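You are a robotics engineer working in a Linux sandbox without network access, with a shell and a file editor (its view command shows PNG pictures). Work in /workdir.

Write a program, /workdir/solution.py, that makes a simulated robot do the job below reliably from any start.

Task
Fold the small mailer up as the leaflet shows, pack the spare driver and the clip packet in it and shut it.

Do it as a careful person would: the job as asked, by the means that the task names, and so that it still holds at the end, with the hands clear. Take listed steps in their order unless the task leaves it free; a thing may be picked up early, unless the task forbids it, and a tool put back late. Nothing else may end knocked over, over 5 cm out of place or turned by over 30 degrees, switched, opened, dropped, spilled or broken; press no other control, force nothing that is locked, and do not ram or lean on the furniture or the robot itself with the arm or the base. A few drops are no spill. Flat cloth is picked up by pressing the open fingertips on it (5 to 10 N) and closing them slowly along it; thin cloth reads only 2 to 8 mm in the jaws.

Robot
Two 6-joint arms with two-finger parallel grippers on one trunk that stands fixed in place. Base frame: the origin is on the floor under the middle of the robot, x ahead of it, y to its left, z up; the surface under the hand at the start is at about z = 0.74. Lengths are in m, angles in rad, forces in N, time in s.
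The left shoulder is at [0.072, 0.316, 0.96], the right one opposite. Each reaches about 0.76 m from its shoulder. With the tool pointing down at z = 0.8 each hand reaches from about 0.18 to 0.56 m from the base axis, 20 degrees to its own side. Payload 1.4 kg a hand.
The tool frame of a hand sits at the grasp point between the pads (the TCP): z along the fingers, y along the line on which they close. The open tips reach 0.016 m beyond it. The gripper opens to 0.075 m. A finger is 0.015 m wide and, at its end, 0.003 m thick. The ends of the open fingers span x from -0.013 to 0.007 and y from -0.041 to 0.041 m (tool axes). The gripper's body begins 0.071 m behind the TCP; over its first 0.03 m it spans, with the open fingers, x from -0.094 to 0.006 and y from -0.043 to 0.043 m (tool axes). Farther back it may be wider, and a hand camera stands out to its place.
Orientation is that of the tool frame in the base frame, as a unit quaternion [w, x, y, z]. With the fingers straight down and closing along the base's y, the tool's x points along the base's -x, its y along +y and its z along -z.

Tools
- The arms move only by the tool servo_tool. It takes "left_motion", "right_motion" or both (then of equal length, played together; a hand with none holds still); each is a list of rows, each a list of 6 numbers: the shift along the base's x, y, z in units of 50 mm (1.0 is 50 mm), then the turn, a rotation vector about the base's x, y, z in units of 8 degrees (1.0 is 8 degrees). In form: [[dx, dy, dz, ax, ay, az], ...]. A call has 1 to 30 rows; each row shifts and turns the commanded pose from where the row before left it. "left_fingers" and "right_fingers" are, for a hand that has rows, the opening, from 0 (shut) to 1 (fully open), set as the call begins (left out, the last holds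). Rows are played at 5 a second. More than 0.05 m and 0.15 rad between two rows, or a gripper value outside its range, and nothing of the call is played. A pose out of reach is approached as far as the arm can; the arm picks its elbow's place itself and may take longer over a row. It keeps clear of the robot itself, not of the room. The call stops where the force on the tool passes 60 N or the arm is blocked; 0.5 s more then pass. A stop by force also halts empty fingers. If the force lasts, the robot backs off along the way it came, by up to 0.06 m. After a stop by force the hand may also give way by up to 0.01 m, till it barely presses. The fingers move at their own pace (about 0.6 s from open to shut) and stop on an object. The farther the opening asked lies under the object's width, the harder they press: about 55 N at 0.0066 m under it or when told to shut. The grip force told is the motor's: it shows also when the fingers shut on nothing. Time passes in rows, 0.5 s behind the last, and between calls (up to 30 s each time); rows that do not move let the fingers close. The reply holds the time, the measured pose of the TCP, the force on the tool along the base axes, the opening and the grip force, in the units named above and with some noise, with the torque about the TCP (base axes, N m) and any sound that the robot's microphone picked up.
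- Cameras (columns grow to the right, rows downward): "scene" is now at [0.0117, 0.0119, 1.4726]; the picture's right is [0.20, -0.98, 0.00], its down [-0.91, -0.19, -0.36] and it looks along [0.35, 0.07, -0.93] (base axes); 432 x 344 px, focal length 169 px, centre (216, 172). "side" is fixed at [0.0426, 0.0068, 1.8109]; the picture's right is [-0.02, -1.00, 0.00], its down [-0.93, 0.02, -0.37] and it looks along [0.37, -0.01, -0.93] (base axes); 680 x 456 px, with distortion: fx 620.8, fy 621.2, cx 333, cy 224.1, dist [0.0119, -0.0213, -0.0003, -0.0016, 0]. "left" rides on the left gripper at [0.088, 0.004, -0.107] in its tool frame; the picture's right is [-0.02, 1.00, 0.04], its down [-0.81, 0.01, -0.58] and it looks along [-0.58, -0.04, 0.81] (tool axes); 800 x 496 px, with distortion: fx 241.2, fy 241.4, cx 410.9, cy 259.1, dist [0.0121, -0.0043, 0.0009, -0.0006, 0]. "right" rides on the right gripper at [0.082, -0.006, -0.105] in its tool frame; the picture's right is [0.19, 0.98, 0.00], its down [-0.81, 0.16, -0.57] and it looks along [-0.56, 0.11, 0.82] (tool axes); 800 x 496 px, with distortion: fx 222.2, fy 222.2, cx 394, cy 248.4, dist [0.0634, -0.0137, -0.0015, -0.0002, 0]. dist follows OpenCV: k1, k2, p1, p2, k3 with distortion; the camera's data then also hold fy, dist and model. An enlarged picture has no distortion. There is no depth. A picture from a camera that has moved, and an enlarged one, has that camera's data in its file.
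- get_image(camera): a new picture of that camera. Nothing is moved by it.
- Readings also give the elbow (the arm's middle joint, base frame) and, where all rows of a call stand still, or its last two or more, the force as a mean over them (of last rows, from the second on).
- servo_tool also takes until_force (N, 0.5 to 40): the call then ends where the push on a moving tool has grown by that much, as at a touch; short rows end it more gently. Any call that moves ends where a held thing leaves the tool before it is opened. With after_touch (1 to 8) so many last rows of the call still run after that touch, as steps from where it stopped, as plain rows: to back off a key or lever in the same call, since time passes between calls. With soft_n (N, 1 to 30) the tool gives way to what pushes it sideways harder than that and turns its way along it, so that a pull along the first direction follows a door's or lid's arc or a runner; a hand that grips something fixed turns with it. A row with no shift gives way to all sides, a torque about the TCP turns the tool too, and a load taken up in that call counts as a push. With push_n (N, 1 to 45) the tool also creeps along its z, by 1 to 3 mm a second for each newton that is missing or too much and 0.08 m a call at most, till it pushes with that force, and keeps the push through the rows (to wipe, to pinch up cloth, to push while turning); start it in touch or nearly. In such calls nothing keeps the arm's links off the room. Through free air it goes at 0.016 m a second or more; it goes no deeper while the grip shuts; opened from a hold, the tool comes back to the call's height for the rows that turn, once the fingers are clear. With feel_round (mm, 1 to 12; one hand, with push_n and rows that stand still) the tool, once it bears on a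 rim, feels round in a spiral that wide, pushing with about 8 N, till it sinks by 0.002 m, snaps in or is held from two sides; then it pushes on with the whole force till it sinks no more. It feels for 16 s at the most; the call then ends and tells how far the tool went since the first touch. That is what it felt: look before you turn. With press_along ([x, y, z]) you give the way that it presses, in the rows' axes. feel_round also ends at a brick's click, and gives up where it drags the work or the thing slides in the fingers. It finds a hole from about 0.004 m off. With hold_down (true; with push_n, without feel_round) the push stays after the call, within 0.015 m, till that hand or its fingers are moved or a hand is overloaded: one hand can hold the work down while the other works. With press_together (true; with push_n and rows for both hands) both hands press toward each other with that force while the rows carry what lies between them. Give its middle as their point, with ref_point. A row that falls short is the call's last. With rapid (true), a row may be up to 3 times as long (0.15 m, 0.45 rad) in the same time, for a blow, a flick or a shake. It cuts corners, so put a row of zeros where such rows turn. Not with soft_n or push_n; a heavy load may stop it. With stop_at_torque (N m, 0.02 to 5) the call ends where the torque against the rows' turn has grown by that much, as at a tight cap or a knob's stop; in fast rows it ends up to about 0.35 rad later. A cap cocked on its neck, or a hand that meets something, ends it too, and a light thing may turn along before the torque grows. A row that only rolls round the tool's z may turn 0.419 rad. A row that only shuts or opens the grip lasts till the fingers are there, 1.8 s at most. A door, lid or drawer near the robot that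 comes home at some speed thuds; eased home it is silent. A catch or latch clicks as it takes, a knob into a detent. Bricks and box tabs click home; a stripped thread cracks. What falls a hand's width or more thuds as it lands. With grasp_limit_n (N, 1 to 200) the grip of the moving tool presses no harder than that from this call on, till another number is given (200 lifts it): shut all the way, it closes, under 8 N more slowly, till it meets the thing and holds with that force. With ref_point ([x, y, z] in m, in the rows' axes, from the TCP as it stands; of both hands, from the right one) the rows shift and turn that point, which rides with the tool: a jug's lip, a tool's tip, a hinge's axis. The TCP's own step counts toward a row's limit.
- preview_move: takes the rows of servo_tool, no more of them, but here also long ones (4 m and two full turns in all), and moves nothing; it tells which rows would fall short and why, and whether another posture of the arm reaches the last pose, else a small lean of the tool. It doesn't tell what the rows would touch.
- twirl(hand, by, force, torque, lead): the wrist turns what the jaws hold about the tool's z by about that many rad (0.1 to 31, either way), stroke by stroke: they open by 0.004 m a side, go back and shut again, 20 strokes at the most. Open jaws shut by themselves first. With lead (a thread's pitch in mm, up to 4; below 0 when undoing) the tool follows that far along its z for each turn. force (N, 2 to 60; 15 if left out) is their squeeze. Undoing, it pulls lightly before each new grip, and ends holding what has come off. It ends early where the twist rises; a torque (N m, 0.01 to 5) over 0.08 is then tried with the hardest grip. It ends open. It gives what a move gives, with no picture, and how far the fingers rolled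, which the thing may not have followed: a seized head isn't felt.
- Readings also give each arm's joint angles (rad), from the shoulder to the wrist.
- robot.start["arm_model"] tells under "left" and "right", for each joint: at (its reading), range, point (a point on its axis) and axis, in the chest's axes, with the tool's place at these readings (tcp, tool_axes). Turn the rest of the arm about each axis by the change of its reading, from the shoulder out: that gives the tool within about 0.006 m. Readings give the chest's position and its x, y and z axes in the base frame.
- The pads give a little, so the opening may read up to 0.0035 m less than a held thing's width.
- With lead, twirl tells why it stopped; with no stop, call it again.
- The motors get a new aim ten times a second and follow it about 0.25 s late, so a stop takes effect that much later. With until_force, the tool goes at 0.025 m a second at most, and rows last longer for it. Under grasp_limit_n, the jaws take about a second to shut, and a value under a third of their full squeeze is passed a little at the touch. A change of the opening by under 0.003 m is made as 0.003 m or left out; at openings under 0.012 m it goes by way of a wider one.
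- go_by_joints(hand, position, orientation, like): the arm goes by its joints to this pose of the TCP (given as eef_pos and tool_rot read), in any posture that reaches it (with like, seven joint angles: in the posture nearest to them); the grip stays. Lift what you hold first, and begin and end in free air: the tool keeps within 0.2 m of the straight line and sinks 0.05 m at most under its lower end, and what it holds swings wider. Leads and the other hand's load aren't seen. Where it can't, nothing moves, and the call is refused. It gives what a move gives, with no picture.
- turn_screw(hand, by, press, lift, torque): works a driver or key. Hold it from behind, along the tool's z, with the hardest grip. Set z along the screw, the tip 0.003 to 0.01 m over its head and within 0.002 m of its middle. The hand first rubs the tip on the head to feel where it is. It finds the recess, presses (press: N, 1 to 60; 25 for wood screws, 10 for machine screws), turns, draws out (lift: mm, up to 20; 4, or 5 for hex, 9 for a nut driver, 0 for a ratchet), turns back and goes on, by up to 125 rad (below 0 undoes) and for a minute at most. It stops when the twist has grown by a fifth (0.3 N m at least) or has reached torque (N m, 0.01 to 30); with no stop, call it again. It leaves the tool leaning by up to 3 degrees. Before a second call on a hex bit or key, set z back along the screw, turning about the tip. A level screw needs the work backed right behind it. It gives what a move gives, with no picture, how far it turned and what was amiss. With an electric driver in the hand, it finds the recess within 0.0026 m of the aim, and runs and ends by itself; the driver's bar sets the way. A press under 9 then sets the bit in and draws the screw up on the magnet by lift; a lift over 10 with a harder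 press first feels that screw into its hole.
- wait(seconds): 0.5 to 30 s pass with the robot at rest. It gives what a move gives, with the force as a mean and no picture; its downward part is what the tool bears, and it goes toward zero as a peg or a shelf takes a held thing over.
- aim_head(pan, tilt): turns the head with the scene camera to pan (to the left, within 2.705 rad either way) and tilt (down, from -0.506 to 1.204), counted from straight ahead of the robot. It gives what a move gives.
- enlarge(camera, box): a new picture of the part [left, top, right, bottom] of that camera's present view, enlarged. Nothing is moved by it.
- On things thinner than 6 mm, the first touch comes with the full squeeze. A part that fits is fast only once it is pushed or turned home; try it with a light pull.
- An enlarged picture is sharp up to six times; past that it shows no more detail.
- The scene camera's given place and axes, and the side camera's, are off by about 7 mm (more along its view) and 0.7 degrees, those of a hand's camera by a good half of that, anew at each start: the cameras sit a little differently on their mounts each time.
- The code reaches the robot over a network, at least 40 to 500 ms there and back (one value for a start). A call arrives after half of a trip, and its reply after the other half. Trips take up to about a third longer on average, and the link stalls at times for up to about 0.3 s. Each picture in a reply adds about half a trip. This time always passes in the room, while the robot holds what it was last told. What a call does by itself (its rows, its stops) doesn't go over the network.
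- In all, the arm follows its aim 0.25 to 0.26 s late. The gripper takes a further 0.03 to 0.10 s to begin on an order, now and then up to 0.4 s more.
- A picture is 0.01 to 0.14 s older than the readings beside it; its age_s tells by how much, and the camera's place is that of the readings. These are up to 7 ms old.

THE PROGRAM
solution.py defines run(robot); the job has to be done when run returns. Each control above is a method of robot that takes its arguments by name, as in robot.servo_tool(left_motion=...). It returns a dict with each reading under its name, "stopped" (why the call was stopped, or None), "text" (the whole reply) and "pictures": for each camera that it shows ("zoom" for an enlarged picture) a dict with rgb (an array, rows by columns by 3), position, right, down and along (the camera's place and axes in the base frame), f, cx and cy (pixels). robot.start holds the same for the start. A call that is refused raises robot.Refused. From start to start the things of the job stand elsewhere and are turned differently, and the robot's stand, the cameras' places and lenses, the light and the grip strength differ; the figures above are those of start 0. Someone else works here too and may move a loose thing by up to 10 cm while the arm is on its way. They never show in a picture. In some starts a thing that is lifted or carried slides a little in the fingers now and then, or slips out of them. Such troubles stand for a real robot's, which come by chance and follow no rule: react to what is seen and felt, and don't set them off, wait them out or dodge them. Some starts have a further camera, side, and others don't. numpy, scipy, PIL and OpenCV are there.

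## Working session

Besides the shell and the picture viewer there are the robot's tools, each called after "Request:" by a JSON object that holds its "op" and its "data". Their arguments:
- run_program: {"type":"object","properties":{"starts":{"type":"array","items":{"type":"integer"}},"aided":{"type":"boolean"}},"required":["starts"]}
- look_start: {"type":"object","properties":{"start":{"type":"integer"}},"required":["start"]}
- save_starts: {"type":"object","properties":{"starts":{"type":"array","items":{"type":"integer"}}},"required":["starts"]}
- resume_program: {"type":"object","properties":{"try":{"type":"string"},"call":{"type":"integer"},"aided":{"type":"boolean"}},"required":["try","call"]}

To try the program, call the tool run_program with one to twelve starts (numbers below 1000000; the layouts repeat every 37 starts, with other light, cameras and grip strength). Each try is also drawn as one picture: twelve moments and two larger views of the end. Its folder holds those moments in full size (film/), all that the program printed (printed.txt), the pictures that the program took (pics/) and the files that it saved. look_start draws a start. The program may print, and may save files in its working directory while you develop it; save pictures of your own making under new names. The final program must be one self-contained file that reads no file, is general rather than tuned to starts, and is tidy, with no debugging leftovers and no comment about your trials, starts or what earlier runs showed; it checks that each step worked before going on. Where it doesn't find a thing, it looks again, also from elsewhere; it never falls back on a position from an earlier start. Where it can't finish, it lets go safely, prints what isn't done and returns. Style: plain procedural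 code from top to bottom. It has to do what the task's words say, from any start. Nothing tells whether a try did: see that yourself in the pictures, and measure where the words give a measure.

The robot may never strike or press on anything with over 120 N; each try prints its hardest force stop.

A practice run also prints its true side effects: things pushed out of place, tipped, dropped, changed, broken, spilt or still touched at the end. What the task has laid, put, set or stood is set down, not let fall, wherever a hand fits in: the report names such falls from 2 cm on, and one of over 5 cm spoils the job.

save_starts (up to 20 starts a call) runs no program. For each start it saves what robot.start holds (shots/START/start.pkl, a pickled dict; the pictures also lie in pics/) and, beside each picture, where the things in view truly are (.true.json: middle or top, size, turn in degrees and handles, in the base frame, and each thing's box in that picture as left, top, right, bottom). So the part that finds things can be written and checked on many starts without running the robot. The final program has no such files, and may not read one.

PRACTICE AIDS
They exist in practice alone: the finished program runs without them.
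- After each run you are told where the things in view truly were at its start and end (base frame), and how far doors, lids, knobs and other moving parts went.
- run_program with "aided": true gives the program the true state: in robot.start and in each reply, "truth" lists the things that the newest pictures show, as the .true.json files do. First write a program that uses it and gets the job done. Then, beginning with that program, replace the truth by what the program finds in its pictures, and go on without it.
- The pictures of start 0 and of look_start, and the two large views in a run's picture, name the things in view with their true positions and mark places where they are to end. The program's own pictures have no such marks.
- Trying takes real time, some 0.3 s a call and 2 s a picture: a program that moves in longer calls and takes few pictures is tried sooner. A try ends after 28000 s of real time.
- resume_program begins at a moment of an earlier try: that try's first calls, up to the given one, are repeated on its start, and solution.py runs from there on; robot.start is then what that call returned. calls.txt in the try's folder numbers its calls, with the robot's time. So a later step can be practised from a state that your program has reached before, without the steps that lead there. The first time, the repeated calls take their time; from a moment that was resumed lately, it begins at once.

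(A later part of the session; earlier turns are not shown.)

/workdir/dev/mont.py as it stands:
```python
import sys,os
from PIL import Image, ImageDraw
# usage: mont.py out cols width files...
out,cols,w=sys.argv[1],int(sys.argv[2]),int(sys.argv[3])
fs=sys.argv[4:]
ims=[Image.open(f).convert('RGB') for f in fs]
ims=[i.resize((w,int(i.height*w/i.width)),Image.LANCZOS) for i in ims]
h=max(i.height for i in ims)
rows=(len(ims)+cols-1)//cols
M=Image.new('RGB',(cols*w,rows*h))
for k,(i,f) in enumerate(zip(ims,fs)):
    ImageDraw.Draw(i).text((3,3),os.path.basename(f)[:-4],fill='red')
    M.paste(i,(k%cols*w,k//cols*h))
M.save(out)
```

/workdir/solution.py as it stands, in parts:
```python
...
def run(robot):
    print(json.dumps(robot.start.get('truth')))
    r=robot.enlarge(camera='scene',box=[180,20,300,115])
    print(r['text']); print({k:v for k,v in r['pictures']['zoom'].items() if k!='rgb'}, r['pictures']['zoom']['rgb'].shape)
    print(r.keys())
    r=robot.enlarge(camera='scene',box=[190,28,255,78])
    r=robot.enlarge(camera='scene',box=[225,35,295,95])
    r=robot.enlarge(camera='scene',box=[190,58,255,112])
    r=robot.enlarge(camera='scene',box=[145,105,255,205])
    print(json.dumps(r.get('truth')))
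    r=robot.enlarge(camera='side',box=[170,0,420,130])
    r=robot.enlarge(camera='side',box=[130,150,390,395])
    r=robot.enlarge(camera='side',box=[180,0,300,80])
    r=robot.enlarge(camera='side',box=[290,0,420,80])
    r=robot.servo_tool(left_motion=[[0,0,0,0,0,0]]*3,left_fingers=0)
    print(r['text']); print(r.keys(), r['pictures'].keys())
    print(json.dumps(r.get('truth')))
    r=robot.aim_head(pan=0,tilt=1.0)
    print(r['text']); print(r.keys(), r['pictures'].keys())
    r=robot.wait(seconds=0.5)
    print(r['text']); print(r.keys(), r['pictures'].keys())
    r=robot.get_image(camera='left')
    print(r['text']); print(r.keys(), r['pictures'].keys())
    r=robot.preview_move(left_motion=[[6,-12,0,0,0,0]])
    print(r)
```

View /workdir/v/a.png

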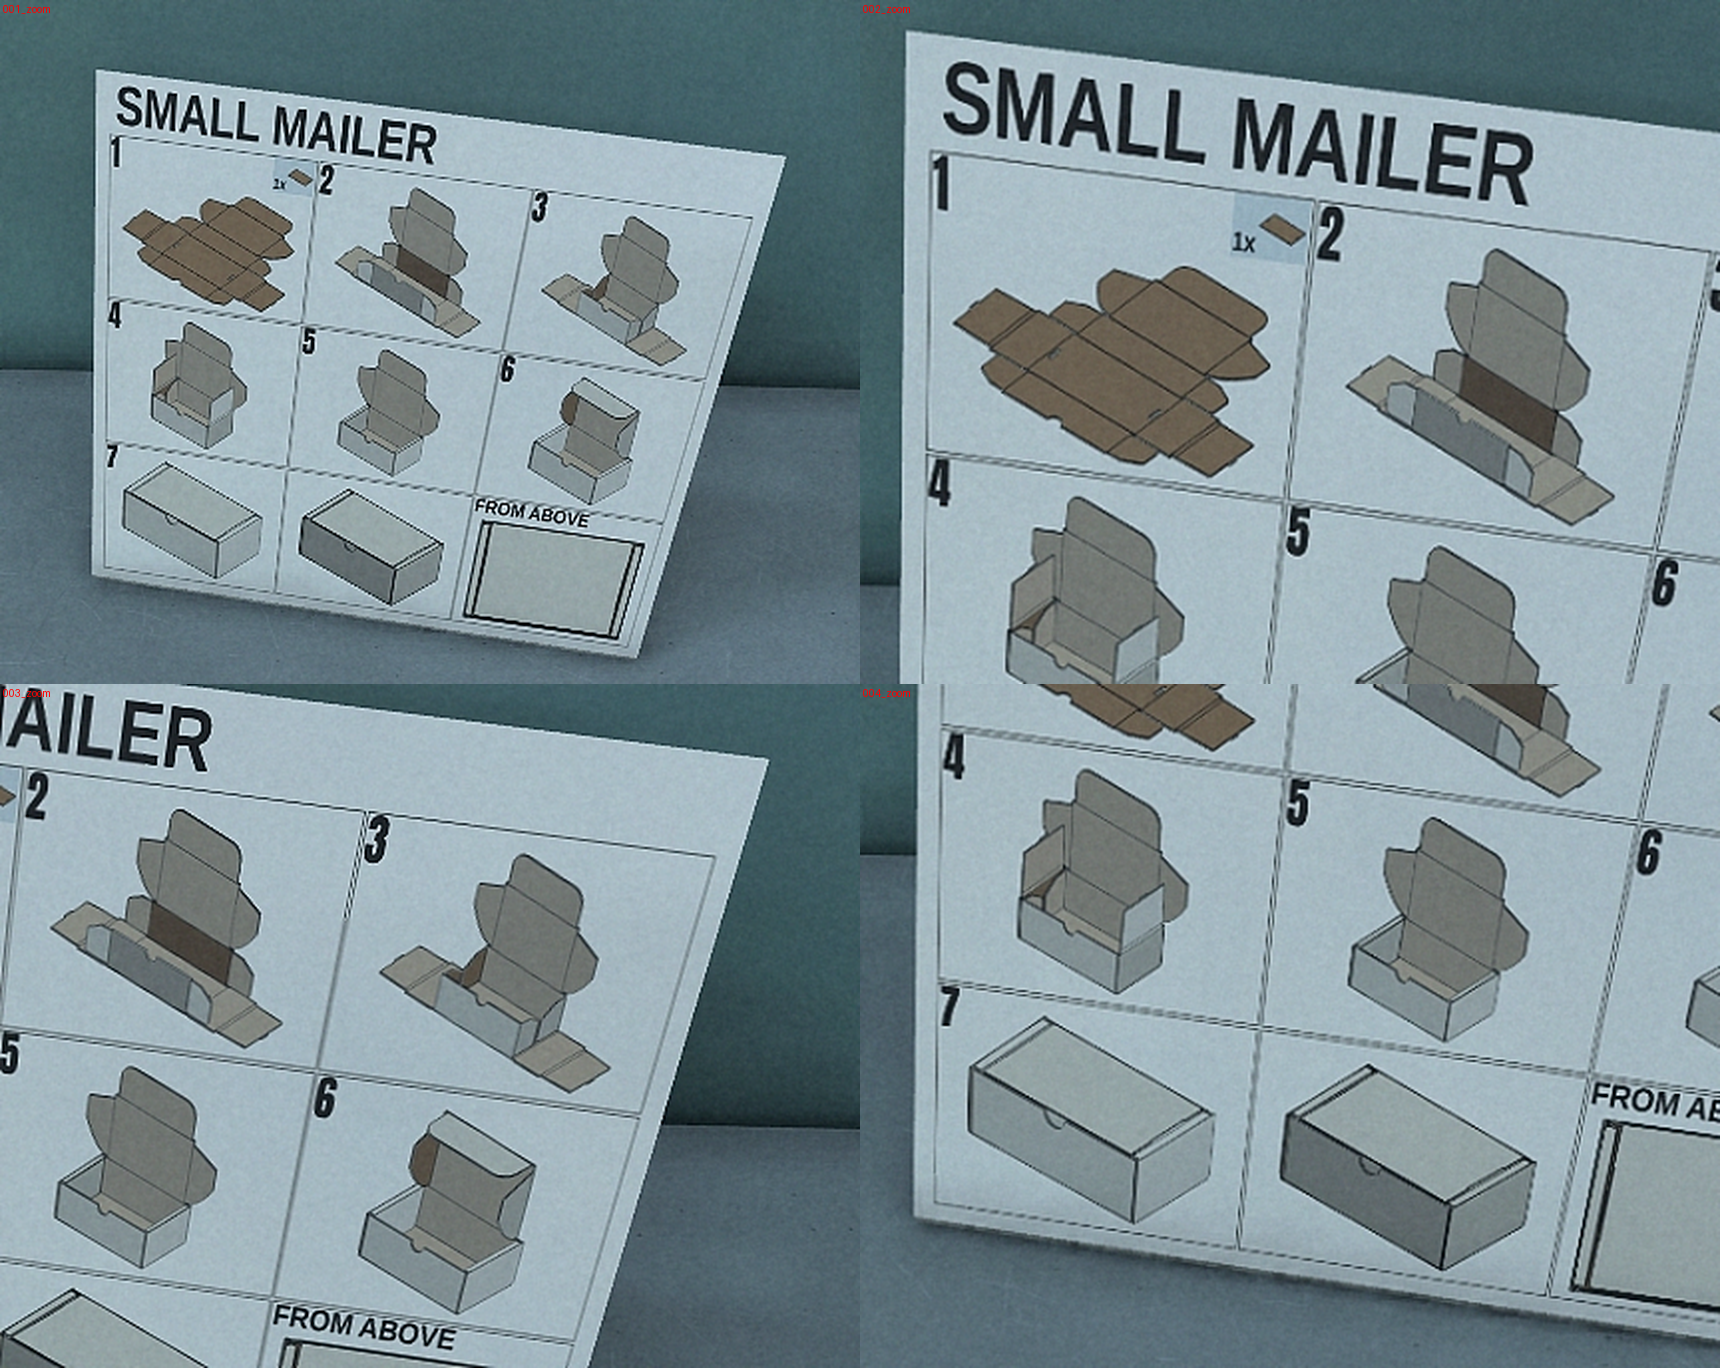

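View /workdir/v/b.png

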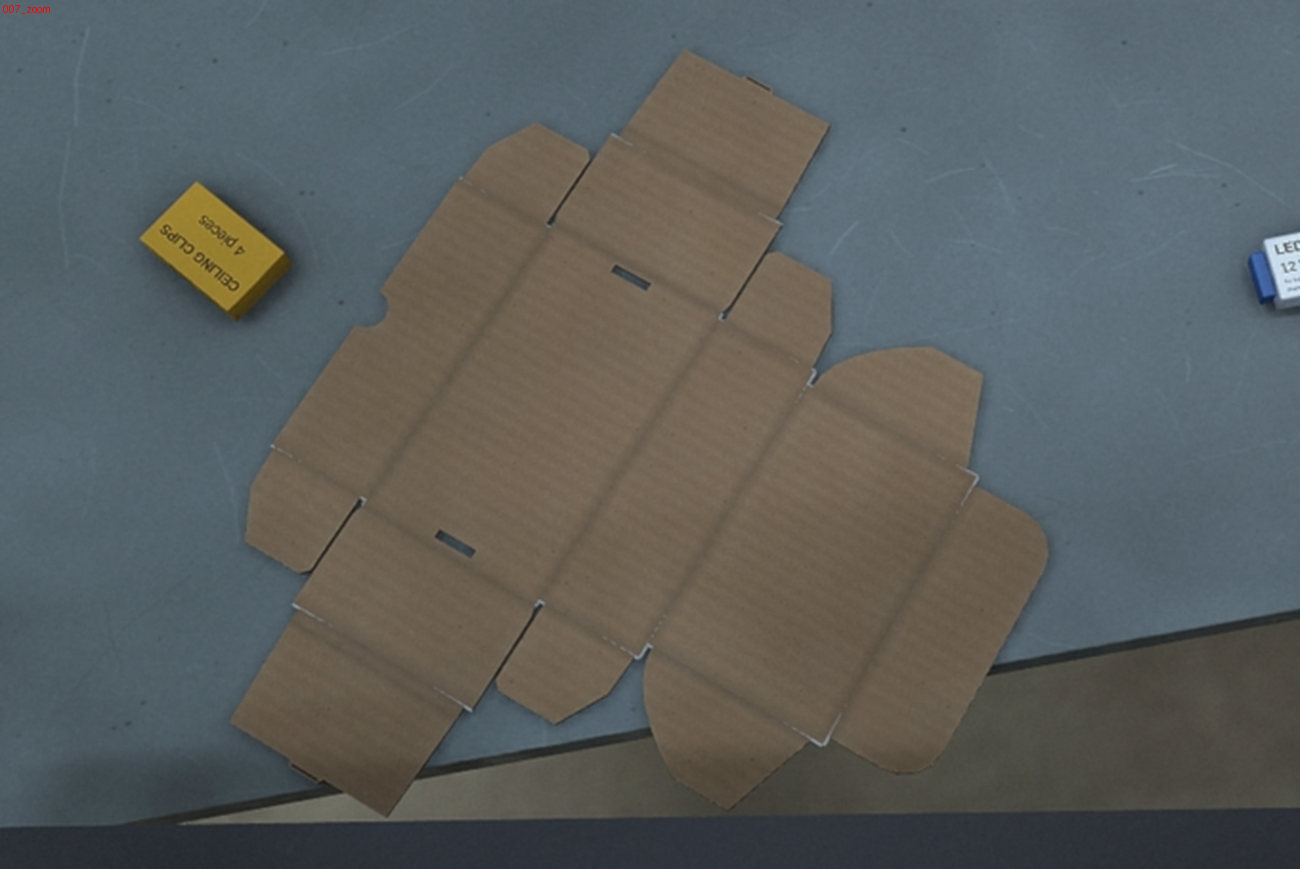

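View /workdir/v/c.png

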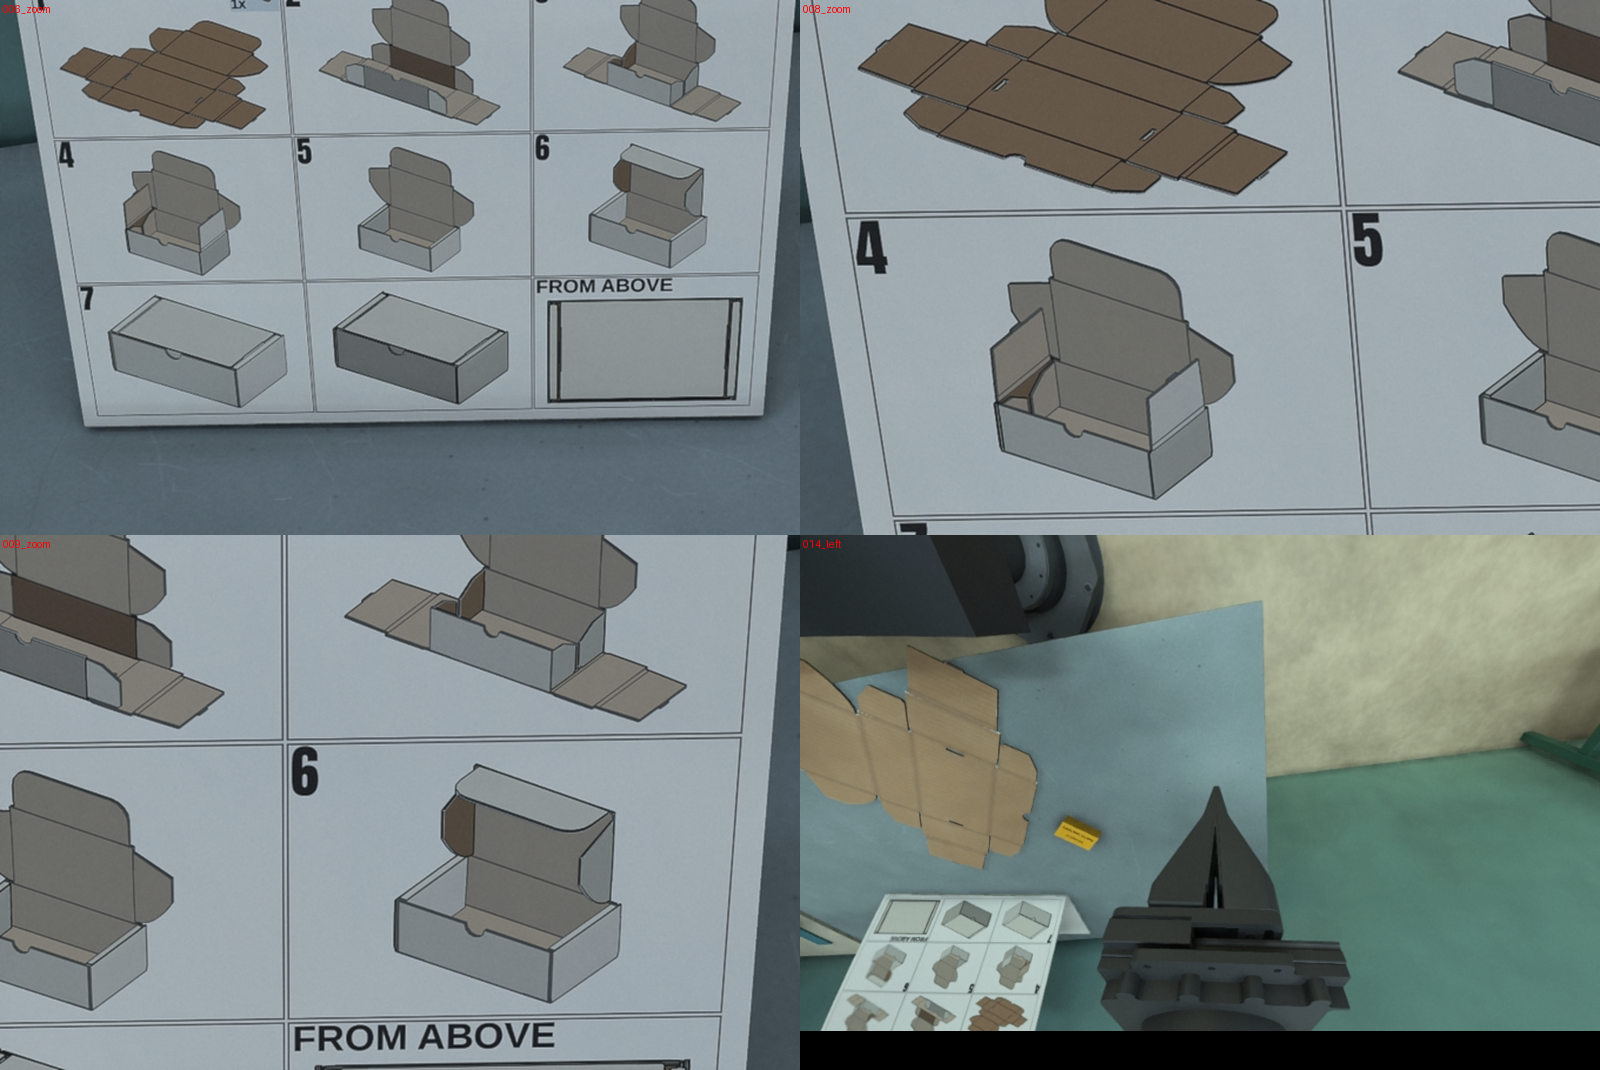

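```bash
cd /workdir; grep '^\[{' runs/003_start0/printed.txt | python3 -c "
import sys,json
for l in sys.stdin: print([t['name'].replace('small mailer','') for t in json.loads(l)])
"
cat > dev/geo.py <<'E'
import json,glob,numpy as np,collections
acc=collections.defaultdict(list)
for s in range(37):
    T={}
    for f in glob.glob(f'shots/{s}/pics/*.true.json'):
        for t in json.load(open(f))['things']: T[t['name']]=t
    m=T['small mailer']; c=np.array(m['centre']); y=np.radians(m['yaw'])
    R=np.array([[np.cos(y),-np.sin(y),0],[np.sin(y),np.cos(y),0],[0,0,1]])
    for k,t in T.items():
        if 'pivot' in t:
            acc[k].append(np.r_[(np.array(t['pivot'])-c)@R*1000,(np.array(t['centre'])-c)@R*1000,np.array(t['axis'])@R,(np.array(t.get('handles',[c])[0])-c)@R*1000,t['now']])
    acc['inside'].append(np.r_[(np.array(T['small mailer inside']['top'])-c)@R*1000, (np.array(m['foot_top_z'])-c[2])*1000])
np.set_printoptions(precision=1,suppress=True,linewidth=200)
for k in sorted(acc): print(k.ljust(32),len(acc[k]),np.mean(acc[k],0), np.abs(np.array(acc[k])[:,-1]).max(), np.std(acc[k],0)[:2])
E
python3 dev/geo.py; python3 -c "
import pickle,numpy as np
np.set_printoptions(precision=3,suppress=True,linewidth=200)
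for s in range(37):
    d=pickle.load(open(f'shots/{s}/start.pkl','rb'))
    P=d['pictures']
    print(s,'side' in P,d['left_eef_pos'],d['right_eef_pos'],d['head pan, tilt'],[ (P[k]['rgb'].shape[:2],P[k]['f']) for k in ['scene','left','right']],d['left_tool_rot'],d['chest position'])
"
```

```text
['', 'spare driver', ' inside', 'clip packet', ' right front ear', ' right inner wall', ' right wall top', ' right outer wall', ' tuck flap', ' front wall']
['', 'spare driver', ' inside', 'clip packet', ' right front ear', ' right inner wall', ' right wall top', ' right outer wall', ' tuck flap', ' front wall']
['', 'spare driver', ' inside', 'clip packet', ' right front ear', ' right inner wall', ' right wall top', ' right outer wall', ' tuck flap', ' front wall']
inside                           37 [-0.1  4.   1.5 -1.5  1.5] 2.0000000000000018 [0.4 0.4]
small mailer back wall           30 [-0.  51.4  0.   0.1 80.6  0.   1.  -0.   0.   0.   0.   0.   0. ] 0.0 [0.4 0.4]
small mailer front wall          30 [ -0.1 -51.5   0.   -0.1 -80.2   0.   -1.    0.    0.    0.    0.    0.    0. ] 0.0 [0.4 0.4]
small mailer left back ear       28 [ -84.7   81.2    0.  -107.4   79.     0.     0.     1.     0.  -124.3   75.1    0.     0. ] 0.0 [0.6 0.6]
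small mailer left front ear      23 [ -84.9  -81.2    0.  -107.5  -79.1    0.     0.     1.     0.  -124.5  -75.2    0.     0. ] 0.0 [0.6 0.6]
small mailer left inner wall     18 [-153.     0.2    0.  -181.4    0.3    0.     0.     1.     0.  -202.2    0.2    0.     0. ] 0.0 [0.4 0.8]
small mailer left lid wing       25 [ -76.8  157.9    0.   -97.9  159.9    0.     0.     1.     0.  -117.9  170.1    0.     0. ] 0.0 [0.9 0.6]
small mailer left outer wall     22 [ -88.3    0.1    0.  -117.6   -0.1    0.     0.     1.     0.     0.     0.     0.     0. ] 0.0 [0.4 0.6]
small mailer left wall top       18 [-146.3    0.1    0.  -149.9    0.1    0.     0.     1.     0.     0.     0.     0.     0. ] 0.0 [0.4 0.7]
small mailer lid                 22 [  0.1 109.4   0.    0.2 159.5   0.    1.   -0.    0.    0.    0.    0.    0. ] 0.0 [0.6 0.4]
small mailer right back ear      26 [ 84.8  81.3   0.  107.4  79.1   0.    0.   -1.    0.  124.5  75.3   0.    0. ] 0.0 [0.5 0.6]
small mailer right front ear     28 [ 84.9 -81.1   0.  107.5 -79.1   0.   -0.   -1.    0.  124.5 -75.3   0.    0. ] 0.0 [0.6 0.5]
small mailer right inner wall    23 [153.1  -0.1   0.  181.4  -0.1   0.   -0.   -1.    0.  202.2  -0.1   0.    0. ] 0.0 [0.3 0.9]
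small mailer right lid wing      18 [ 77.1 157.9   0.   98.2 159.8   0.   -0.   -1.    0.  118.1 169.9   0.    0. ] 0.0 [0.8 0.5]
small mailer right outer wall    28 [ 88.4   0.    0.  117.6  -0.2   0.   -0.   -1.    0.    0.    0.    0.    0. ] 0.0 [0.4 0.7]
small mailer right wall top      25 [146.4  -0.1   0.  150.    0.1   0.   -0.   -1.    0.    0.    0.    0.    0. ] 0.0 [0.4 0.8]
small mailer tuck flap           18 [  0.2 209.    0.    0.2 234.6   0.    1.   -0.    0.    0.3 252.2   0.    0. ] 0.0 [1.2 0.4]
0 True [0.2413, 0.5991, 0.9527] [0.3038, -0.3911, 0.9503] [0.202, 1.201] [((344, 432), 168.7), ((496, 800), 241.2), ((496, 800), 222.2)] [-0.002, -0.001, 1.0, 0.005] [0.0001, 0.0001, 0.9601]
1 True [0.2697, 0.0335, 0.9906] [0.2832, -0.1764, 1.017] [-0.18, 1.072] [((344, 432), 183.6), ((496, 800), 203.5), ((496, 800), 263.3)] [-0.003, 0.001, 1.0, 0.007] [-0.0002, 0.0, 0.96]
2 True [0.2731, 0.0118, 0.9601] [0.3366, -0.397, 0.9595] [-0.246, 1.059] [((344, 432), 192.2), ((496, 800), 235.2), ((496, 800), 221.9)] [0.002, 0.002, 1.0, 0.0] [0.0001, 0.0, 0.96]
3 True [0.2681, 0.0504, 0.9513] [0.3435, -0.1944, 0.9503] [-0.25, 1.079] [((344, 432), 216.7), ((496, 800), 256.0), ((496, 800), 281.5)] [0.0, 0.001, 1.0, -0.003] [0.0001, 0.0001, 0.9601]
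4 True [0.2722, 0.0272, 0.9858] [0.2223, -0.611, 0.954] [-0.328, 1.068] [((344, 432), 192.9), ((496, 800), 206.7), ((496, 800), 224.4)] [0.002, 0.001, 1.0, 0.0] [-0.0001, 0.0001, 0.9599]
5 True [0.2737, 0.4483, 0.9908] [0.3097, -0.5459, 0.9441] [0.07, 0.864] [((344, 432), 179.5), ((496, 800), 211.7), ((496, 800), 243.1)] [-0.001, 0.0, 1.0, 0.005] [-0.0001, -0.0, 0.96]
6 True [0.2685, 0.4574, 1.0131] [0.3068, -0.1303, 1.0027] [-0.089, 1.014] [((344, 432), 179.9), ((496, 800), 262.9), ((496, 800), 236.0)] [0.0, -0.002, 1.0, 0.006] [-0.0001, -0.0001, 0.9599]
7 True [0.2959, 0.4123, 0.96] [0.2183, -0.5087, 0.9852] [-0.169, 0.829] [((344, 432), 200.9), ((496, 800), 295.7), ((496, 800), 243.2)] [-0.003, 0.0, 1.0, 0.005] [-0.0, -0.0001, 0.9601]
8 True [0.2917, 0.415, 0.9819] [0.2719, -0.5787, 0.9463] [0.072, 0.86] [((344, 432), 163.3), ((496, 800), 228.4), ((496, 800), 281.2)] [-0.001, -0.001, 1.0, 0.005] [-0.0, -0.0001, 0.96]
9 True [0.2938, 0.4066, 0.9579] [0.3509, -0.2691, 0.9597] [-0.14, 0.935] [((344, 432), 173.6), ((496, 800), 297.5), ((496, 800), 215.5)] [-0.003, 0.001, 1.0, 0.005] [-0.0001, -0.0, 0.9598]
10 True [0.2583, 0.0863, 1.0213] [0.3538, -0.1733, 0.9608] [-0.185, 0.904] [((344, 432), 200.6), ((496, 800), 296.8), ((496, 800), 322.3)] [-0.001, 0.001, 1.0, -0.002] [-0.0001, -0.0001, 0.9601]
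11 True [0.3192, 0.1051, 0.9809] [0.2951, -0.559, 0.9542] [-0.159, 1.091] [((344, 432), 210.4), ((496, 800), 194.0), ((496, 800), 228.5)] [0.004, 0.0, 1.0, -0.002] [0.0001, -0.0, 0.9602]
12 True [0.2956, 0.4111, 0.9818] [0.2186, -0.5097, 0.9877] [-0.328, 0.897] [((344, 432), 167.6), ((496, 800), 221.2), ((496, 800), 290.8)] [0.001, -0.001, 1.0, 0.007] [-0.0, 0.0, 0.9598]
13 True [0.3043, 0.3882, 0.9517] [0.3073, -0.2474, 0.992] [-0.157, 0.979] [((344, 432), 197.9), ((496, 800), 261.9), ((496, 800), 214.8)] [-0.001, -0.001, 1.0, 0.005] [-0.0, -0.0001, 0.96]
14 True [0.295, 0.4081, 0.9508] [0.3592, -0.2421, 0.9524] [-0.017, 1.023] [((344, 432), 181.4), ((496, 800), 289.5), ((496, 800), 237.6)] [0.0, -0.001, 1.0, 0.007] [-0.0001, -0.0001, 0.9601]
15 True [0.3008, 0.3926, 0.9544] [0.3053, -0.2507, 0.9563] [-0.323, 1.051] [((344, 432), 222.9), ((496, 800), 242.1), ((496, 800), 302.4)] [-0.002, -0.001, 1.0, 0.005] [-0.0, 0.0002, 0.96]
16 True [0.2877, 0.1692, 1.0078] [0.2904, -0.4206, 0.9935] [0.38, 0.915] [((344, 432), 208.8), ((496, 800), 272.1), ((496, 800), 247.6)] [0.0, 0.001, 1.0, 0.0] [0.0, -0.0, 0.9601]
17 True [0.2738, 0.2832, 0.9956] [0.3111, -0.3631, 0.9475] [0.433, 0.972] [((344, 432), 191.2), ((496, 800), 240.2), ((496, 800), 185.9)] [-0.003, -0.001, 1.0, -0.002] [-0.0, 0.0, 0.9599]
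18 True [0.3911, 0.418, 0.945] [0.3116, -0.2436, 0.9474] [-0.382, 0.946] [((344, 432), 192.9), ((496, 800), 240.0), ((496, 800), 215.1)] [0.001, -0.001, 1.0, 0.006] [-0.0, 0.0, 0.9599]
19 True [0.273, 0.0032, 0.9452] [0.2025, -0.5187, 0.9991] [-0.113, 1.019] [((344, 432), 220.9), ((496, 800), 242.7), ((496, 800), 253.9)] [0.002, 0.002, 1.0, 0.001] [-0.0003, 0.0001, 0.96]
20 True [0.2404, 0.6016, 0.9575] [0.3042, -0.3894, 0.9823] [0.463, 0.874] [((344, 432), 188.1), ((496, 800), 262.1), ((496, 800), 229.4)] [-0.001, 0.002, 1.0, 0.004] [-0.0001, 0.0, 0.9601]
21 True [0.2652, 0.4597, 0.9996] [0.351, -0.1797, 0.9466] [0.063, 1.201] [((344, 432), 183.0), ((496, 800), 225.6), ((496, 800), 214.1)] [0.001, -0.001, 1.0, 0.005] [0.0001, 0.0001, 0.9599]
22 True [0.2438, 0.3108, 0.983] [0.4045, -0.3707, 0.9398] [0.412, 1.077] [((344, 432), 161.2), ((496, 800), 216.3), ((496, 800), 223.0)] [-0.002, 0.002, 1.0, 0.005] [-0.0, -0.0001, 0.9601]
23 True [0.2885, 0.4283, 0.9577] [0.3133, -0.2393, 1.027] [-0.113, 0.988] [((344, 432), 216.5), ((496, 800), 228.4), ((496, 800), 249.8)] [-0.001, -0.002, 1.0, 0.007] [-0.0, -0.0001, 0.9599]
24 True [0.3644, 0.2938, 0.9543] [0.2646, -0.0623, 1.0086] [-0.068, 1.115] [((344, 432), 183.5), ((496, 800), 239.7), ((496, 800), 341.5)] [-0.003, -0.001, 1.0, 0.001] [-0.0001, 0.0, 0.96]
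25 True [0.2046, 0.5169, 1.0032] [0.3821, -0.4365, 0.9426] [0.326, 0.771] [((344, 432), 179.2), ((496, 800), 257.4), ((496, 800), 301.7)] [0.0, -0.002, 1.0, 0.004] [0.0, -0.0001, 0.9599]
26 True [0.2629, 0.5859, 0.9444] [0.2707, -0.0289, 0.9439] [0.178, 1.073] [((344, 432), 194.7), ((496, 800), 301.6), ((496, 800), 246.1)] [-0.002, -0.002, 1.0, 0.006] [-0.0001, 0.0001, 0.96]
27 True [0.2671, 0.058, 0.9584] [0.3373, -0.2042, 0.9579] [-0.232, 1.04] [((344, 432), 169.2), ((496, 800), 240.5), ((496, 800), 236.5)] [0.002, 0.001, 1.0, 0.0] [0.0001, -0.0, 0.9602]
28 True [0.2997, 0.4033, 0.9493] [0.3313, -0.2171, 0.9519] [-0.044, 0.925] [((344, 432), 194.8), ((496, 800), 254.1), ((496, 800), 206.7)] [0.002, -0.002, 1.0, 0.007] [0.0, 0.0001, 0.9601]
29 True [0.3053, 0.1346, 0.9754] [0.3134, -0.5381, 0.9535] [-0.019, 0.89] [((344, 432), 179.5), ((496, 800), 290.7), ((496, 800), 308.7)] [-0.002, -0.001, 1.0, -0.003] [-0.0001, -0.0001, 0.96]
30 True [0.3143, 0.1096, 0.952] [0.3133, -0.5427, 0.9519] [0.175, 0.965] [((344, 432), 177.4), ((496, 800), 292.8), ((496, 800), 282.3)] [-0.001, 0.002, 1.0, -0.003] [-0.0002, -0.0001, 0.9601]
31 True [0.3072, 0.1282, 1.0128] [0.2969, -0.1514, 1.0176] [0.075, 1.066] [((344, 432), 187.9), ((496, 800), 254.0), ((496, 800), 291.0)] [-0.001, 0.001, 1.0, -0.003] [0.0001, -0.0, 0.9601]
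32 True [0.2623, 0.071, 1.0094] [0.3649, -0.2352, 0.9505] [-0.068, 1.082] [((344, 432), 193.2), ((496, 800), 318.6), ((496, 800), 216.6)] [-0.002, 0.001, 1.0, -0.002] [-0.0, 0.0, 0.9599]
33 True [0.2719, 0.0254, 0.9628] [0.2193, -0.5045, 0.9623] [-0.234, 1.023] [((344, 432), 205.4), ((496, 800), 232.0), ((496, 800), 362.0)] [0.002, 0.002, 1.0, 0.0] [-0.0, -0.0001, 0.9599]
34 True [0.2815, 0.4402, 0.9795] [0.3539, -0.1759, 0.9478] [0.01, 1.068] [((344, 432), 170.8), ((496, 800), 281.0), ((496, 800), 317.4)] [0.001, -0.002, 1.0, 0.007] [0.0, 0.0, 0.9599]
35 True [0.2964, 0.1553, 0.9996] [0.2647, -0.463, 0.9669] [-0.073, 1.031] [((344, 432), 169.6), ((496, 800), 228.7), ((496, 800), 233.1)] [0.001, 0.001, 1.0, 0.002] [-0.0001, -0.0002, 0.96]
36 True [0.2521, 0.1025, 1.0142] [0.2736, -0.4453, 0.9972] [0.215, 0.862] [((344, 432), 172.2), ((496, 800), 230.5), ((496, 800), 242.2)] [-0.002, 0.001, 1.0, -0.002] [-0.0, 0.0001, 0.9598]
```

```bash
cd /workdir; cat > dev/lib0.py <<'E'
import numpy as np, cv2, pickle, time
from scipy.spatial.transform import Rotation as Rot
np.set_printoptions(precision=4,suppress=True,linewidth=200)
S={}
LOG=[]
def log(*a):
    with open('log.txt','a') as f: print(*a,file=f)
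def pose(p,R):
    T=np.eye(4); T[:3,:3]=R; T[:3,3]=p; return T
def rot(v): return Rot.from_rotvec(np.array(v,float)).as_matrix()
def rvec(R): return Rot.from_matrix(R).as_rotvec()
def read(r,h):
    q=r[h+'_tool_rot']; return pose(r[h+'_eef_pos'],Rot.from_quat([q[1],q[2],q[3],q[0]]).as_matrix())
def init(robot):
    S['robot']=robot; S['r']=robot.start; S['n']=0
    S['cmd']={h:read(robot.start,h) for h in ('left','right')}
    LOG.append(('start',{},strip(robot.start),None))
def strip(r):
    d={k:v for k,v in r.items() if k!='pictures'}
    d['pictures']={c:{k:v for k,v in p.items() if k!='rgb'} for c,p in r.get('pictures',{}).items()}
    return d
def call(name,**k):
    r=getattr(S['robot'],name)(**k); S['n']+=1
    if 'left_eef_pos' in r: S['r']=r
    LOG.append((name,k,strip(r),{h:S['cmd'][h].copy() for h in S['cmd']}))
    if r.get('stopped'): log('STOP',S['n'],r['stopped'])
    S['last']=r
    return r
def save(): pickle.dump(LOG,open('log.pkl','wb'))
def rows_to(A,B,n):
    d=np.r_[(B[:3,3]-A[:3,3])/0.05,rvec(B[:3,:3]@A[:3,:3].T)/np.radians(8)]/n
    return [d.tolist()]*n
def move(paths,step=0.03,astep=0.12,rest=0,**kw):
    paths={h:(p if isinstance(p,list) else [p]) for h,p in paths.items()}
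    rows={h:[] for h in paths}
    for i in range(max(len(p) for p in paths.values())):
        tg={h:p[min(i,len(p)-1)] for h,p in paths.items()}
        n=max(max(np.linalg.norm(tg[h][:3,3]-S['cmd'][h][:3,3])/step,np.linalg.norm(rvec(tg[h][:3,:3]@S['cmd'][h][:3,:3].T))/astep) for h in tg)
        n=max(1,int(np.ceil(n-1e-6)))
        for h in tg:
            rows[h]+=rows_to(S['cmd'][h],tg[h],n); S['cmd'][h]=tg[h].copy()
    for h in rows: rows[h]+=[[0]*6]*rest
    N=len(rows[h])
    for a in range(0,N,30):
        r=call('servo_tool',**{h+'_motion':rows[h][a:a+30] for h in rows},**kw)
        if r['stopped']: break
    return r
DOWN=np.diag([-1.,1,-1])
def tool(az,lean,roll=0):
    # fingers point toward azimuth az, leaning from straight down; roll 0: camera under/behind
    return rot([0,0,np.radians(az)])@rot([0,-np.radians(lean),0])@DOWN@rot([0,0,np.radians(roll)])
def truth(r=None):
    r=r or S.get('last') or S['r']
    return {t['name'].replace('small mailer ','').replace('small ',''):t for t in r['truth']}
def angles(r=None):
    return {k:t['now'] for k,t in truth(r).items() if 'now' in t and abs(t['now'])>0.5}
def boxT():
    m=truth()['mailer']; return pose(m['centre'],rot([0,0,np.radians(m['yaw'])]))
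def project(c,P):
    d=np.atleast_2d(P)-c['position']; x=d@np.array(c['right'])/(d@np.array(c['along'])); y=d@np.array(c['down'])/(d@np.array(c['along']))
    return np.c_[c['cx']+c['f']*x,c['cy']+c.get('fy',c['f'])*y]
def zoom(cam,P,size,c=None):
    c=c or S.get(cam) or S['robot'].start['pictures'][cam]
    u,v=project(c,np.array(P))[0]; H,W=c['rgb'].shape[:2]
    w=size*c['f']/np.linalg.norm(np.array(P)-c['position'])/2; hh=w*H/W
    u=np.clip(u,w,W-w); v=np.clip(v,hh,H-hh)
    return call('enlarge',camera=cam,box=[int(u-w),int(v-hh),int(u+w),int(v+hh)])
E
cat > dev/e1.py <<'E'
def run(robot):
    init(robot)
    B=boxT()
    def show(h):
        T=read(S['r'],h); C=S['cmd'][h]
        log(S['n'],h,'err',(T[:3,3]-C[:3,3])*1000,np.degrees(rvec(T[:3,:3]@C[:3,:3].T)),S['r'][h+'_force'],S['r'][h+'_joint angles'],S['r']['clock'])
    move({'left':pose([.3,.35,.95],tool(0,0)),'right':pose([.3,-.35,.95],tool(0,0))}); show('left'); show('right')
    zoom('side',(B@[0,.07,0,1])[:3],0.7)
    for x in (-.13,0,.13):
        for y in (-.06,.03,.12,.21): zoom('side',(B@[x,y,0,1])[:3],0.26)
    call('aim_head',pan=0,tilt=1.0)
    S['scene']=call('get_image',camera='scene')['pictures']['scene']
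    log(truth().keys())
    zoom('scene',(B@[0,.07,0,1])[:3],0.55)
    for h,s in (('left',1),('right',-1)):
        for p,az,lean,roll in [([.42,.08,.86],-30,10,0),([.45,.0,.80],-40,20,0),([.42,.10,.80],-30,0,60),([.42,.10,.80],-30,0,-60),([.45,.05,.82],-80,35,0),([.45,.05,.82],0,35,0),([.5,.0,.82],-35,45,80),([.5,.0,.82],-35,45,-80),([.42,.08,.86],-30,10,0),([.35,.15,.9],-30,10,0),([.42,.08,.86],-30,10,0),([.42,.08,.79],-30,10,0),([.42,.08,.86],-30,10,0)]:
            move({h:pose([p[0],s*p[1],p[2]],tool(s*az,lean,s*roll))},rest=2); show(h)
            call('get_image',camera=h)
        log(truth().keys())
        move({h:pose([.3,s*.35,.95],tool(0,0))}); show(h)
    save()
E
cat dev/lib0.py dev/e1.py > solution.py
```

```text
(no output)
```

Request:
{"op": "run_program", "data": {"starts": [6], "aided": true}}

```text
start 6: the program ran to its end; ended at 98 s after 71 calls; force stops 0; side effects: none; picture: runs/004_start6/film.png
truly, at the start (base frame, m): small mailer middle [0.466, 0.007, 0.746], turned -107.0 degrees; spare driver middle [0.401, -0.362, 0.754], turned 126.0 degrees; small mailer inside top [0.47, 0.006, 0.748], turned -107.0 degrees; clip packet middle [0.589, 0.258, 0.753], turned -145.0 degrees; small mailer right front ear middle [0.359, -0.073, 0.746], turned to -0.0 degrees (shut 90.0, open 0.0); small mailer right inner wall middle [0.414, -0.167, 0.746], turned to -0.0 degrees (shut 90.0, open 0.0); small mailer right wall top middle [0.423, -0.137, 0.746], turned to -0.0 degrees (shut 90.0, open 0.0); small mailer right outer wall middle [0.432, -0.106, 0.746], turned to -0.0 degrees (shut 90.0, open 0.0); small mailer front wall middle [0.389, 0.03, 0.746], turned to 0.0 degrees (shut 90.0, open 0.0); small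 mailer right back ear middle [0.511, -0.119, 0.746], turned to 0.0 degrees (shut 90.0, open 0.0); small mailer back wall middle [0.543, -0.017, 0.746], turned to -0.0 degrees (shut 90.0, open 0.0); small mailer right lid wing middle [0.591, -0.133, 0.746], turned to 0.0 degrees (shut 90.0, open 0.0); small mailer left front ear middle [0.422, 0.132, 0.746], turned to -0.0 degrees (shut 90.0, open 0.0); small mailer left outer wall middle [0.5, 0.119, 0.746], turned to -0.0 degrees (shut 90.0, open 0.0); small mailer lid middle [0.619, -0.039, 0.746], turned to -0.0 degrees (shut 90.0, open 0.0); small mailer left back ear middle [0.573, 0.087, 0.746], turned to 0.0 degrees (shut 90.0, open 0.0)
truly, at the end (base frame, m): small mailer middle [0.466, 0.007, 0.746], turned -107.0 degrees; spare driver middle [0.401, -0.362, 0.754], turned 126.0 degrees; small mailer inside top [0.47, 0.006, 0.748], turned -107.0 degrees; clip packet middle [0.589, 0.258, 0.753], turned -145.0 degrees; small mailer right inner wall middle [0.414, -0.167, 0.746], turned to -0.0 degrees (shut 90.0, open 0.0); small mailer right wall top middle [0.423, -0.137, 0.746], turned to -0.0 degrees (shut 90.0, open 0.0); small mailer left front ear middle [0.422, 0.132, 0.746], turned to -0.0 degrees (shut 90.0, open 0.0); small mailer right outer wall middle [0.432, -0.106, 0.746], turned to -0.0 degrees (shut 90.0, open 0.0); small mailer left inner wall middle [0.519, 0.18, 0.746], turned to -0.0 degrees (shut 90.0, open 0.0); small mailer right front ear middle [0.359, -0.073, 0.746], turned to -0.0 degrees (shut 90.0, open 0.0); small mailer left wall top middle [0.509, 0.15, 0.746], turned to -0.0 degrees (shut 90.0, open 0.0); small mailer left outer wall middle [0.5, 0.119, 0.746], turned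 to -0.0 degrees (shut 90.0, open 0.0); small mailer right back ear middle [0.511, -0.119, 0.746], turned to 0.0 degrees (shut 90.0, open 0.0); small mailer front wall middle [0.389, 0.03, 0.746], turned to 0.0 degrees (shut 90.0, open 0.0); small mailer right lid wing middle [0.591, -0.133, 0.746], turned to 0.0 degrees (shut 90.0, open 0.0); small mailer left back ear middle [0.573, 0.087, 0.746], turned to 0.0 degrees (shut 90.0, open 0.0)
truly, parts that move: small mailer right front ear turns from 90 (shut) to 0 (open) degrees: -0 at the start, -0 to -0 on the way, -0 at the end; small mailer right inner wall turns from 90 (shut) to 0 (open) degrees: -0 at the start, -0 to -0 on the way, -0 at the end; small mailer right wall top turns from 90 (shut) to 0 (open) degrees: -0 at the start, -0 to -0 on the way, -0 at the end; small mailer right outer wall turns from 90 (shut) to 0 (open) degrees: -0 at the start, -0 to -0 on the way, -0 at the end; small mailer front wall turns from 90 (shut) to 0 (open) degrees: 0 at the start, 0 to 0 on the way, 0 at the end; small mailer right back ear turns from 90 (shut) to 0 (open) degrees: 0 at the start, 0 to 0 on the way, 0 at the end; small mailer back wall turns from 90 (shut) to 0 (open) degrees: -0 at the start, -0 to -0 on the way, -0 at the end; small mailer right lid wing turns from 90 (shut) to 0 (open) degrees: 0 at the start, 0 to 0 on the way, 0 at the end
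```

```bash
cd /workdir; d=$(ls -d runs/* | tail -1); ls $d; cat $d/log.txt
```

```text
calls.txt
film
film.png
log.pkl
log.txt
pics
printed.txt
solution.py
1 left err [-0.3  1.1  2.2] [ 0.3438 -0.4584 -0.1146] [-1.3, 0.0, 0.6] [-0.176, 0.061, 0.0, 1.873, 1.201, 1.574, -0.178] 2.2
1 right err [-0.2  0.1  1.3] [-0.3438 -0.2292  0.    ] [-2.2, 2.3, -0.8] [-0.171, 0.065, 0.0, 1.873, 1.201, 1.576, -0.171] 2.2
dict_keys(['mailer', 'spare driver', 'inside', 'clip packet', 'right inner wall', 'right wall top', 'left front ear', 'right outer wall', 'right front ear', 'left inner wall', 'left wall top', 'left outer wall', 'right back ear', 'front wall', 'right lid wing', 'left back ear'])
18 left err [-1.4  0.7  1.8] [-0.1301  0.1827  0.0971] [-1.0, 1.3, -1.5] [0.546, 0.644, 0.0, 1.428, 0.897, 1.571, 0.026] 9.3
20 left err [-1.3  2.   1.9] [-0.1452 -0.0338  0.3163] [-1.0, 0.9, 1.1] [0.651, 0.831, 0.0, 1.367, 0.595, 1.555, -0.037] 11.3
22 left err [-1.7  0.  -2.6] [-0.1621  0.1621  0.1621] [-0.3, -0.7, -1.1] [0.595, 0.784, 0.0, 1.475, 0.885, 1.567, -0.97] 14.2
24 left err [-1.5  0.1 -2. ] [ 0.3024  0.1997 -0.0929] [1.1, -0.1, 0.0] [0.424, 0.789, 0.0, 1.463, 0.894, 1.574, 0.944] 19.0
26 left err [-0.3  1.1  1.6] [0.0266 0.0917 0.2696] [-1.5, 0.1, -0.4] [0.466, 0.63, 0.0, 1.688, 0.428, 1.093, -0.829] 23.6
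28 left err [0.3 1.6 1.4] [-0.437  -0.3846 -0.1378] [0.1, 0.4, 0.4] [0.642, 0.569, 0.0, 1.808, 0.241, 1.916, 0.548] 27.2
30 left err [-1.2  0.9  2.9] [-0.213  -0.0381  0.079 ] [-1.7, 0.9, 0.5] [0.698, 0.66, 0.0, 1.894, -0.197, 1.634, -1.332] 31.6
32 left err [0.1 0.5 0.4] [ 0.0613 -0.1553 -0.0269] [0.7, -0.8, 0.6] [0.492, 0.674, 0.0, 1.88, -0.195, 1.489, 1.311] 37.6
34 left err [-0.4  2.9 -0.5] [-0.3317 -0.1281  0.0657] [-0.6, 0.3, -0.6] [0.541, 0.639, 0.0, 1.447, 0.878, 1.571, 0.019] 41.2
36 left err [ 0.5  1.7 -0.2] [-0.0207 -0.3296 -0.013 ] [3.4, -2.2, 0.5] [0.476, 0.248, 0.0, 1.852, 0.862, 1.566, -0.047] 43.2
38 left err [-1.5  2.5  0.8] [-0.3349 -0.2559 -0.2921] [-1.1, 1.1, -0.2] [0.543, 0.634, 0.0, 1.449, 0.878, 1.571, 0.016] 45.3
40 left err [0.1 1.4 2.5] [-0.3712 -0.3537 -0.1496] [1.2, 0.3, 1.0] [0.545, 0.74, 0.0, 1.56, 0.658, 1.571, 0.017] 47.1
42 left err [-2.4  3.  -3.7] [-0.0742  0.2756 -0.2657] [-0.6, 0.6, -0.8] [0.543, 0.644, 0.0, 1.45, 0.876, 1.571, 0.016] 48.9
dict_keys(['mailer', 'spare driver', 'inside', 'clip packet', 'left front ear', 'front wall', 'left outer wall', 'left wall top', 'left inner wall', 'left back ear', 'back wall', 'right front ear', 'right outer wall', 'right wall top', 'right back ear', 'left lid wing'])
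44 left err [-1.2  0.8 -2.5] [0.     0.2292 0.2292] [-2.2, 0.2, -1.5] [-0.178, 0.07, 0.0, 1.883, 1.192, 1.571, -0.175] 51.9
45 right err [-1.7 -2.3  1.5] [ 0.2311 -0.1552 -0.1857] [-0.6, -1.9, -0.1] [0.545, 0.635, 0.0, 1.443, 0.885, 1.573, 0.024] 55.1
47 right err [-0.4 -1.6  0.7] [-0.0482 -0.1042 -0.46  ] [-1.0, -1.1, -0.7] [0.653, 0.836, 0.0, 1.365, 0.59, 1.559, -0.037] 57.1
49 right err [-1.7  0.1 -2.6] [-0.1621  0.1621 -0.3242] [0.8, 0.6, -0.6] [0.597, 0.787, 0.0, 1.47, 0.89, 1.569, -0.969] 60.0
51 right err [-2.2 -0.7 -1.5] [-0.2134  0.5316  0.3438] [0.4, -0.8, 0.2] [0.421, 0.791, 0.0, 1.459, 0.901, 1.571, 0.939] 64.8
53 right err [-0.5 -0.9  0.8] [ 0.1976 -0.0056 -0.2873] [-0.1, 0.2, -0.2] [0.464, 0.628, 0.0, 1.693, 0.421, 1.091, -0.827] 69.4
55 right err [ 0.3 -2.3  1.6] [ 0.3623 -0.2754 -0.0059] [-0.8, -1.4, 0.3] [0.642, 0.571, 0.0, 1.806, 0.246, 1.92, 0.552] 73.0
57 right err [-1.9 -1.   2.2] [ 0.2453 -0.1842 -0.1027] [-1.2, 0.0, -0.1] [0.7, 0.661, 0.0, 1.897, -0.204, 1.634, -1.332] 77.4
59 right err [-1.8 -1.2 -1.9] [-0.3108  0.1853  0.0707] [1.1, 0.6, -0.8] [0.492, 0.675, 0.0, 1.883, -0.194, 1.489, 1.311] 83.4
61 right err [-0.9 -2.3  0.4] [ 0.2675 -0.253  -0.3279] [-0.1, 0.2, -0.1] [0.543, 0.637, 0.0, 1.445, 0.88, 1.574, 0.024] 87.0
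63 right err [ 0.9 -0.7 -1.1] [-0.0799 -0.3567 -0.1069] [0.9, 0.8, -0.2] [0.478, 0.251, 0.0, 1.852, 0.86, 1.569, -0.044] 89.0
65 right err [-1.1 -2.3  0.8] [ 0.2805 -0.3782 -0.0805] [-2.4, -0.7, 0.0] [0.543, 0.634, 0.0, 1.449, 0.876, 1.573, 0.021] 91.1
67 right err [-0.3 -2.2  1.9] [ 0.2805 -0.3782 -0.0805] [-0.5, -0.2, 0.5] [0.543, 0.738, 0.0, 1.564, 0.656, 1.573, 0.021] 92.9
69 right err [-2.4 -3.5 -4. ] [-0.0097  0.2634 -0.1042] [0.0, 0.1, -0.5] [0.543, 0.644, 0.0, 1.452, 0.876, 1.573, 0.021] 94.7
dict_keys(['mailer', 'spare driver', 'inside', 'clip packet', 'right outer wall', 'right wall top', 'right front ear', 'right inner wall', 'right back ear', 'front wall', 'back wall', 'right lid wing', 'lid', 'left front ear', 'left outer wall', 'left back ear'])
71 right err [-0.9 -1.1 -2.9] [0.2292 0.4584 0.2292] [0.8, 0.6, -1.1] [-0.18, 0.073, 0.0, 1.881, 1.194, 1.569, -0.183] 97.7
```

```bash
cd /workdir; d=runs/004_start6; python3 dev/mont.py v/a.png 3 640 $d/pics/{002_zoom,007_zoom,017_zoom,019_left,021_left,023_left,027_left,031_left,048_right}.png
```

```text
Traceback (most recent call last):
  File "/workdir/dev/mont.py", line 6, in <module>
    ims=[Image.open(f).convert('RGB') for f in fs]
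         ~~~~~~~~~~^^^
FileNotFoundError: [Errno 2] No such file or directory: 'runs/004_start6/pics/017_zoom.png'
```

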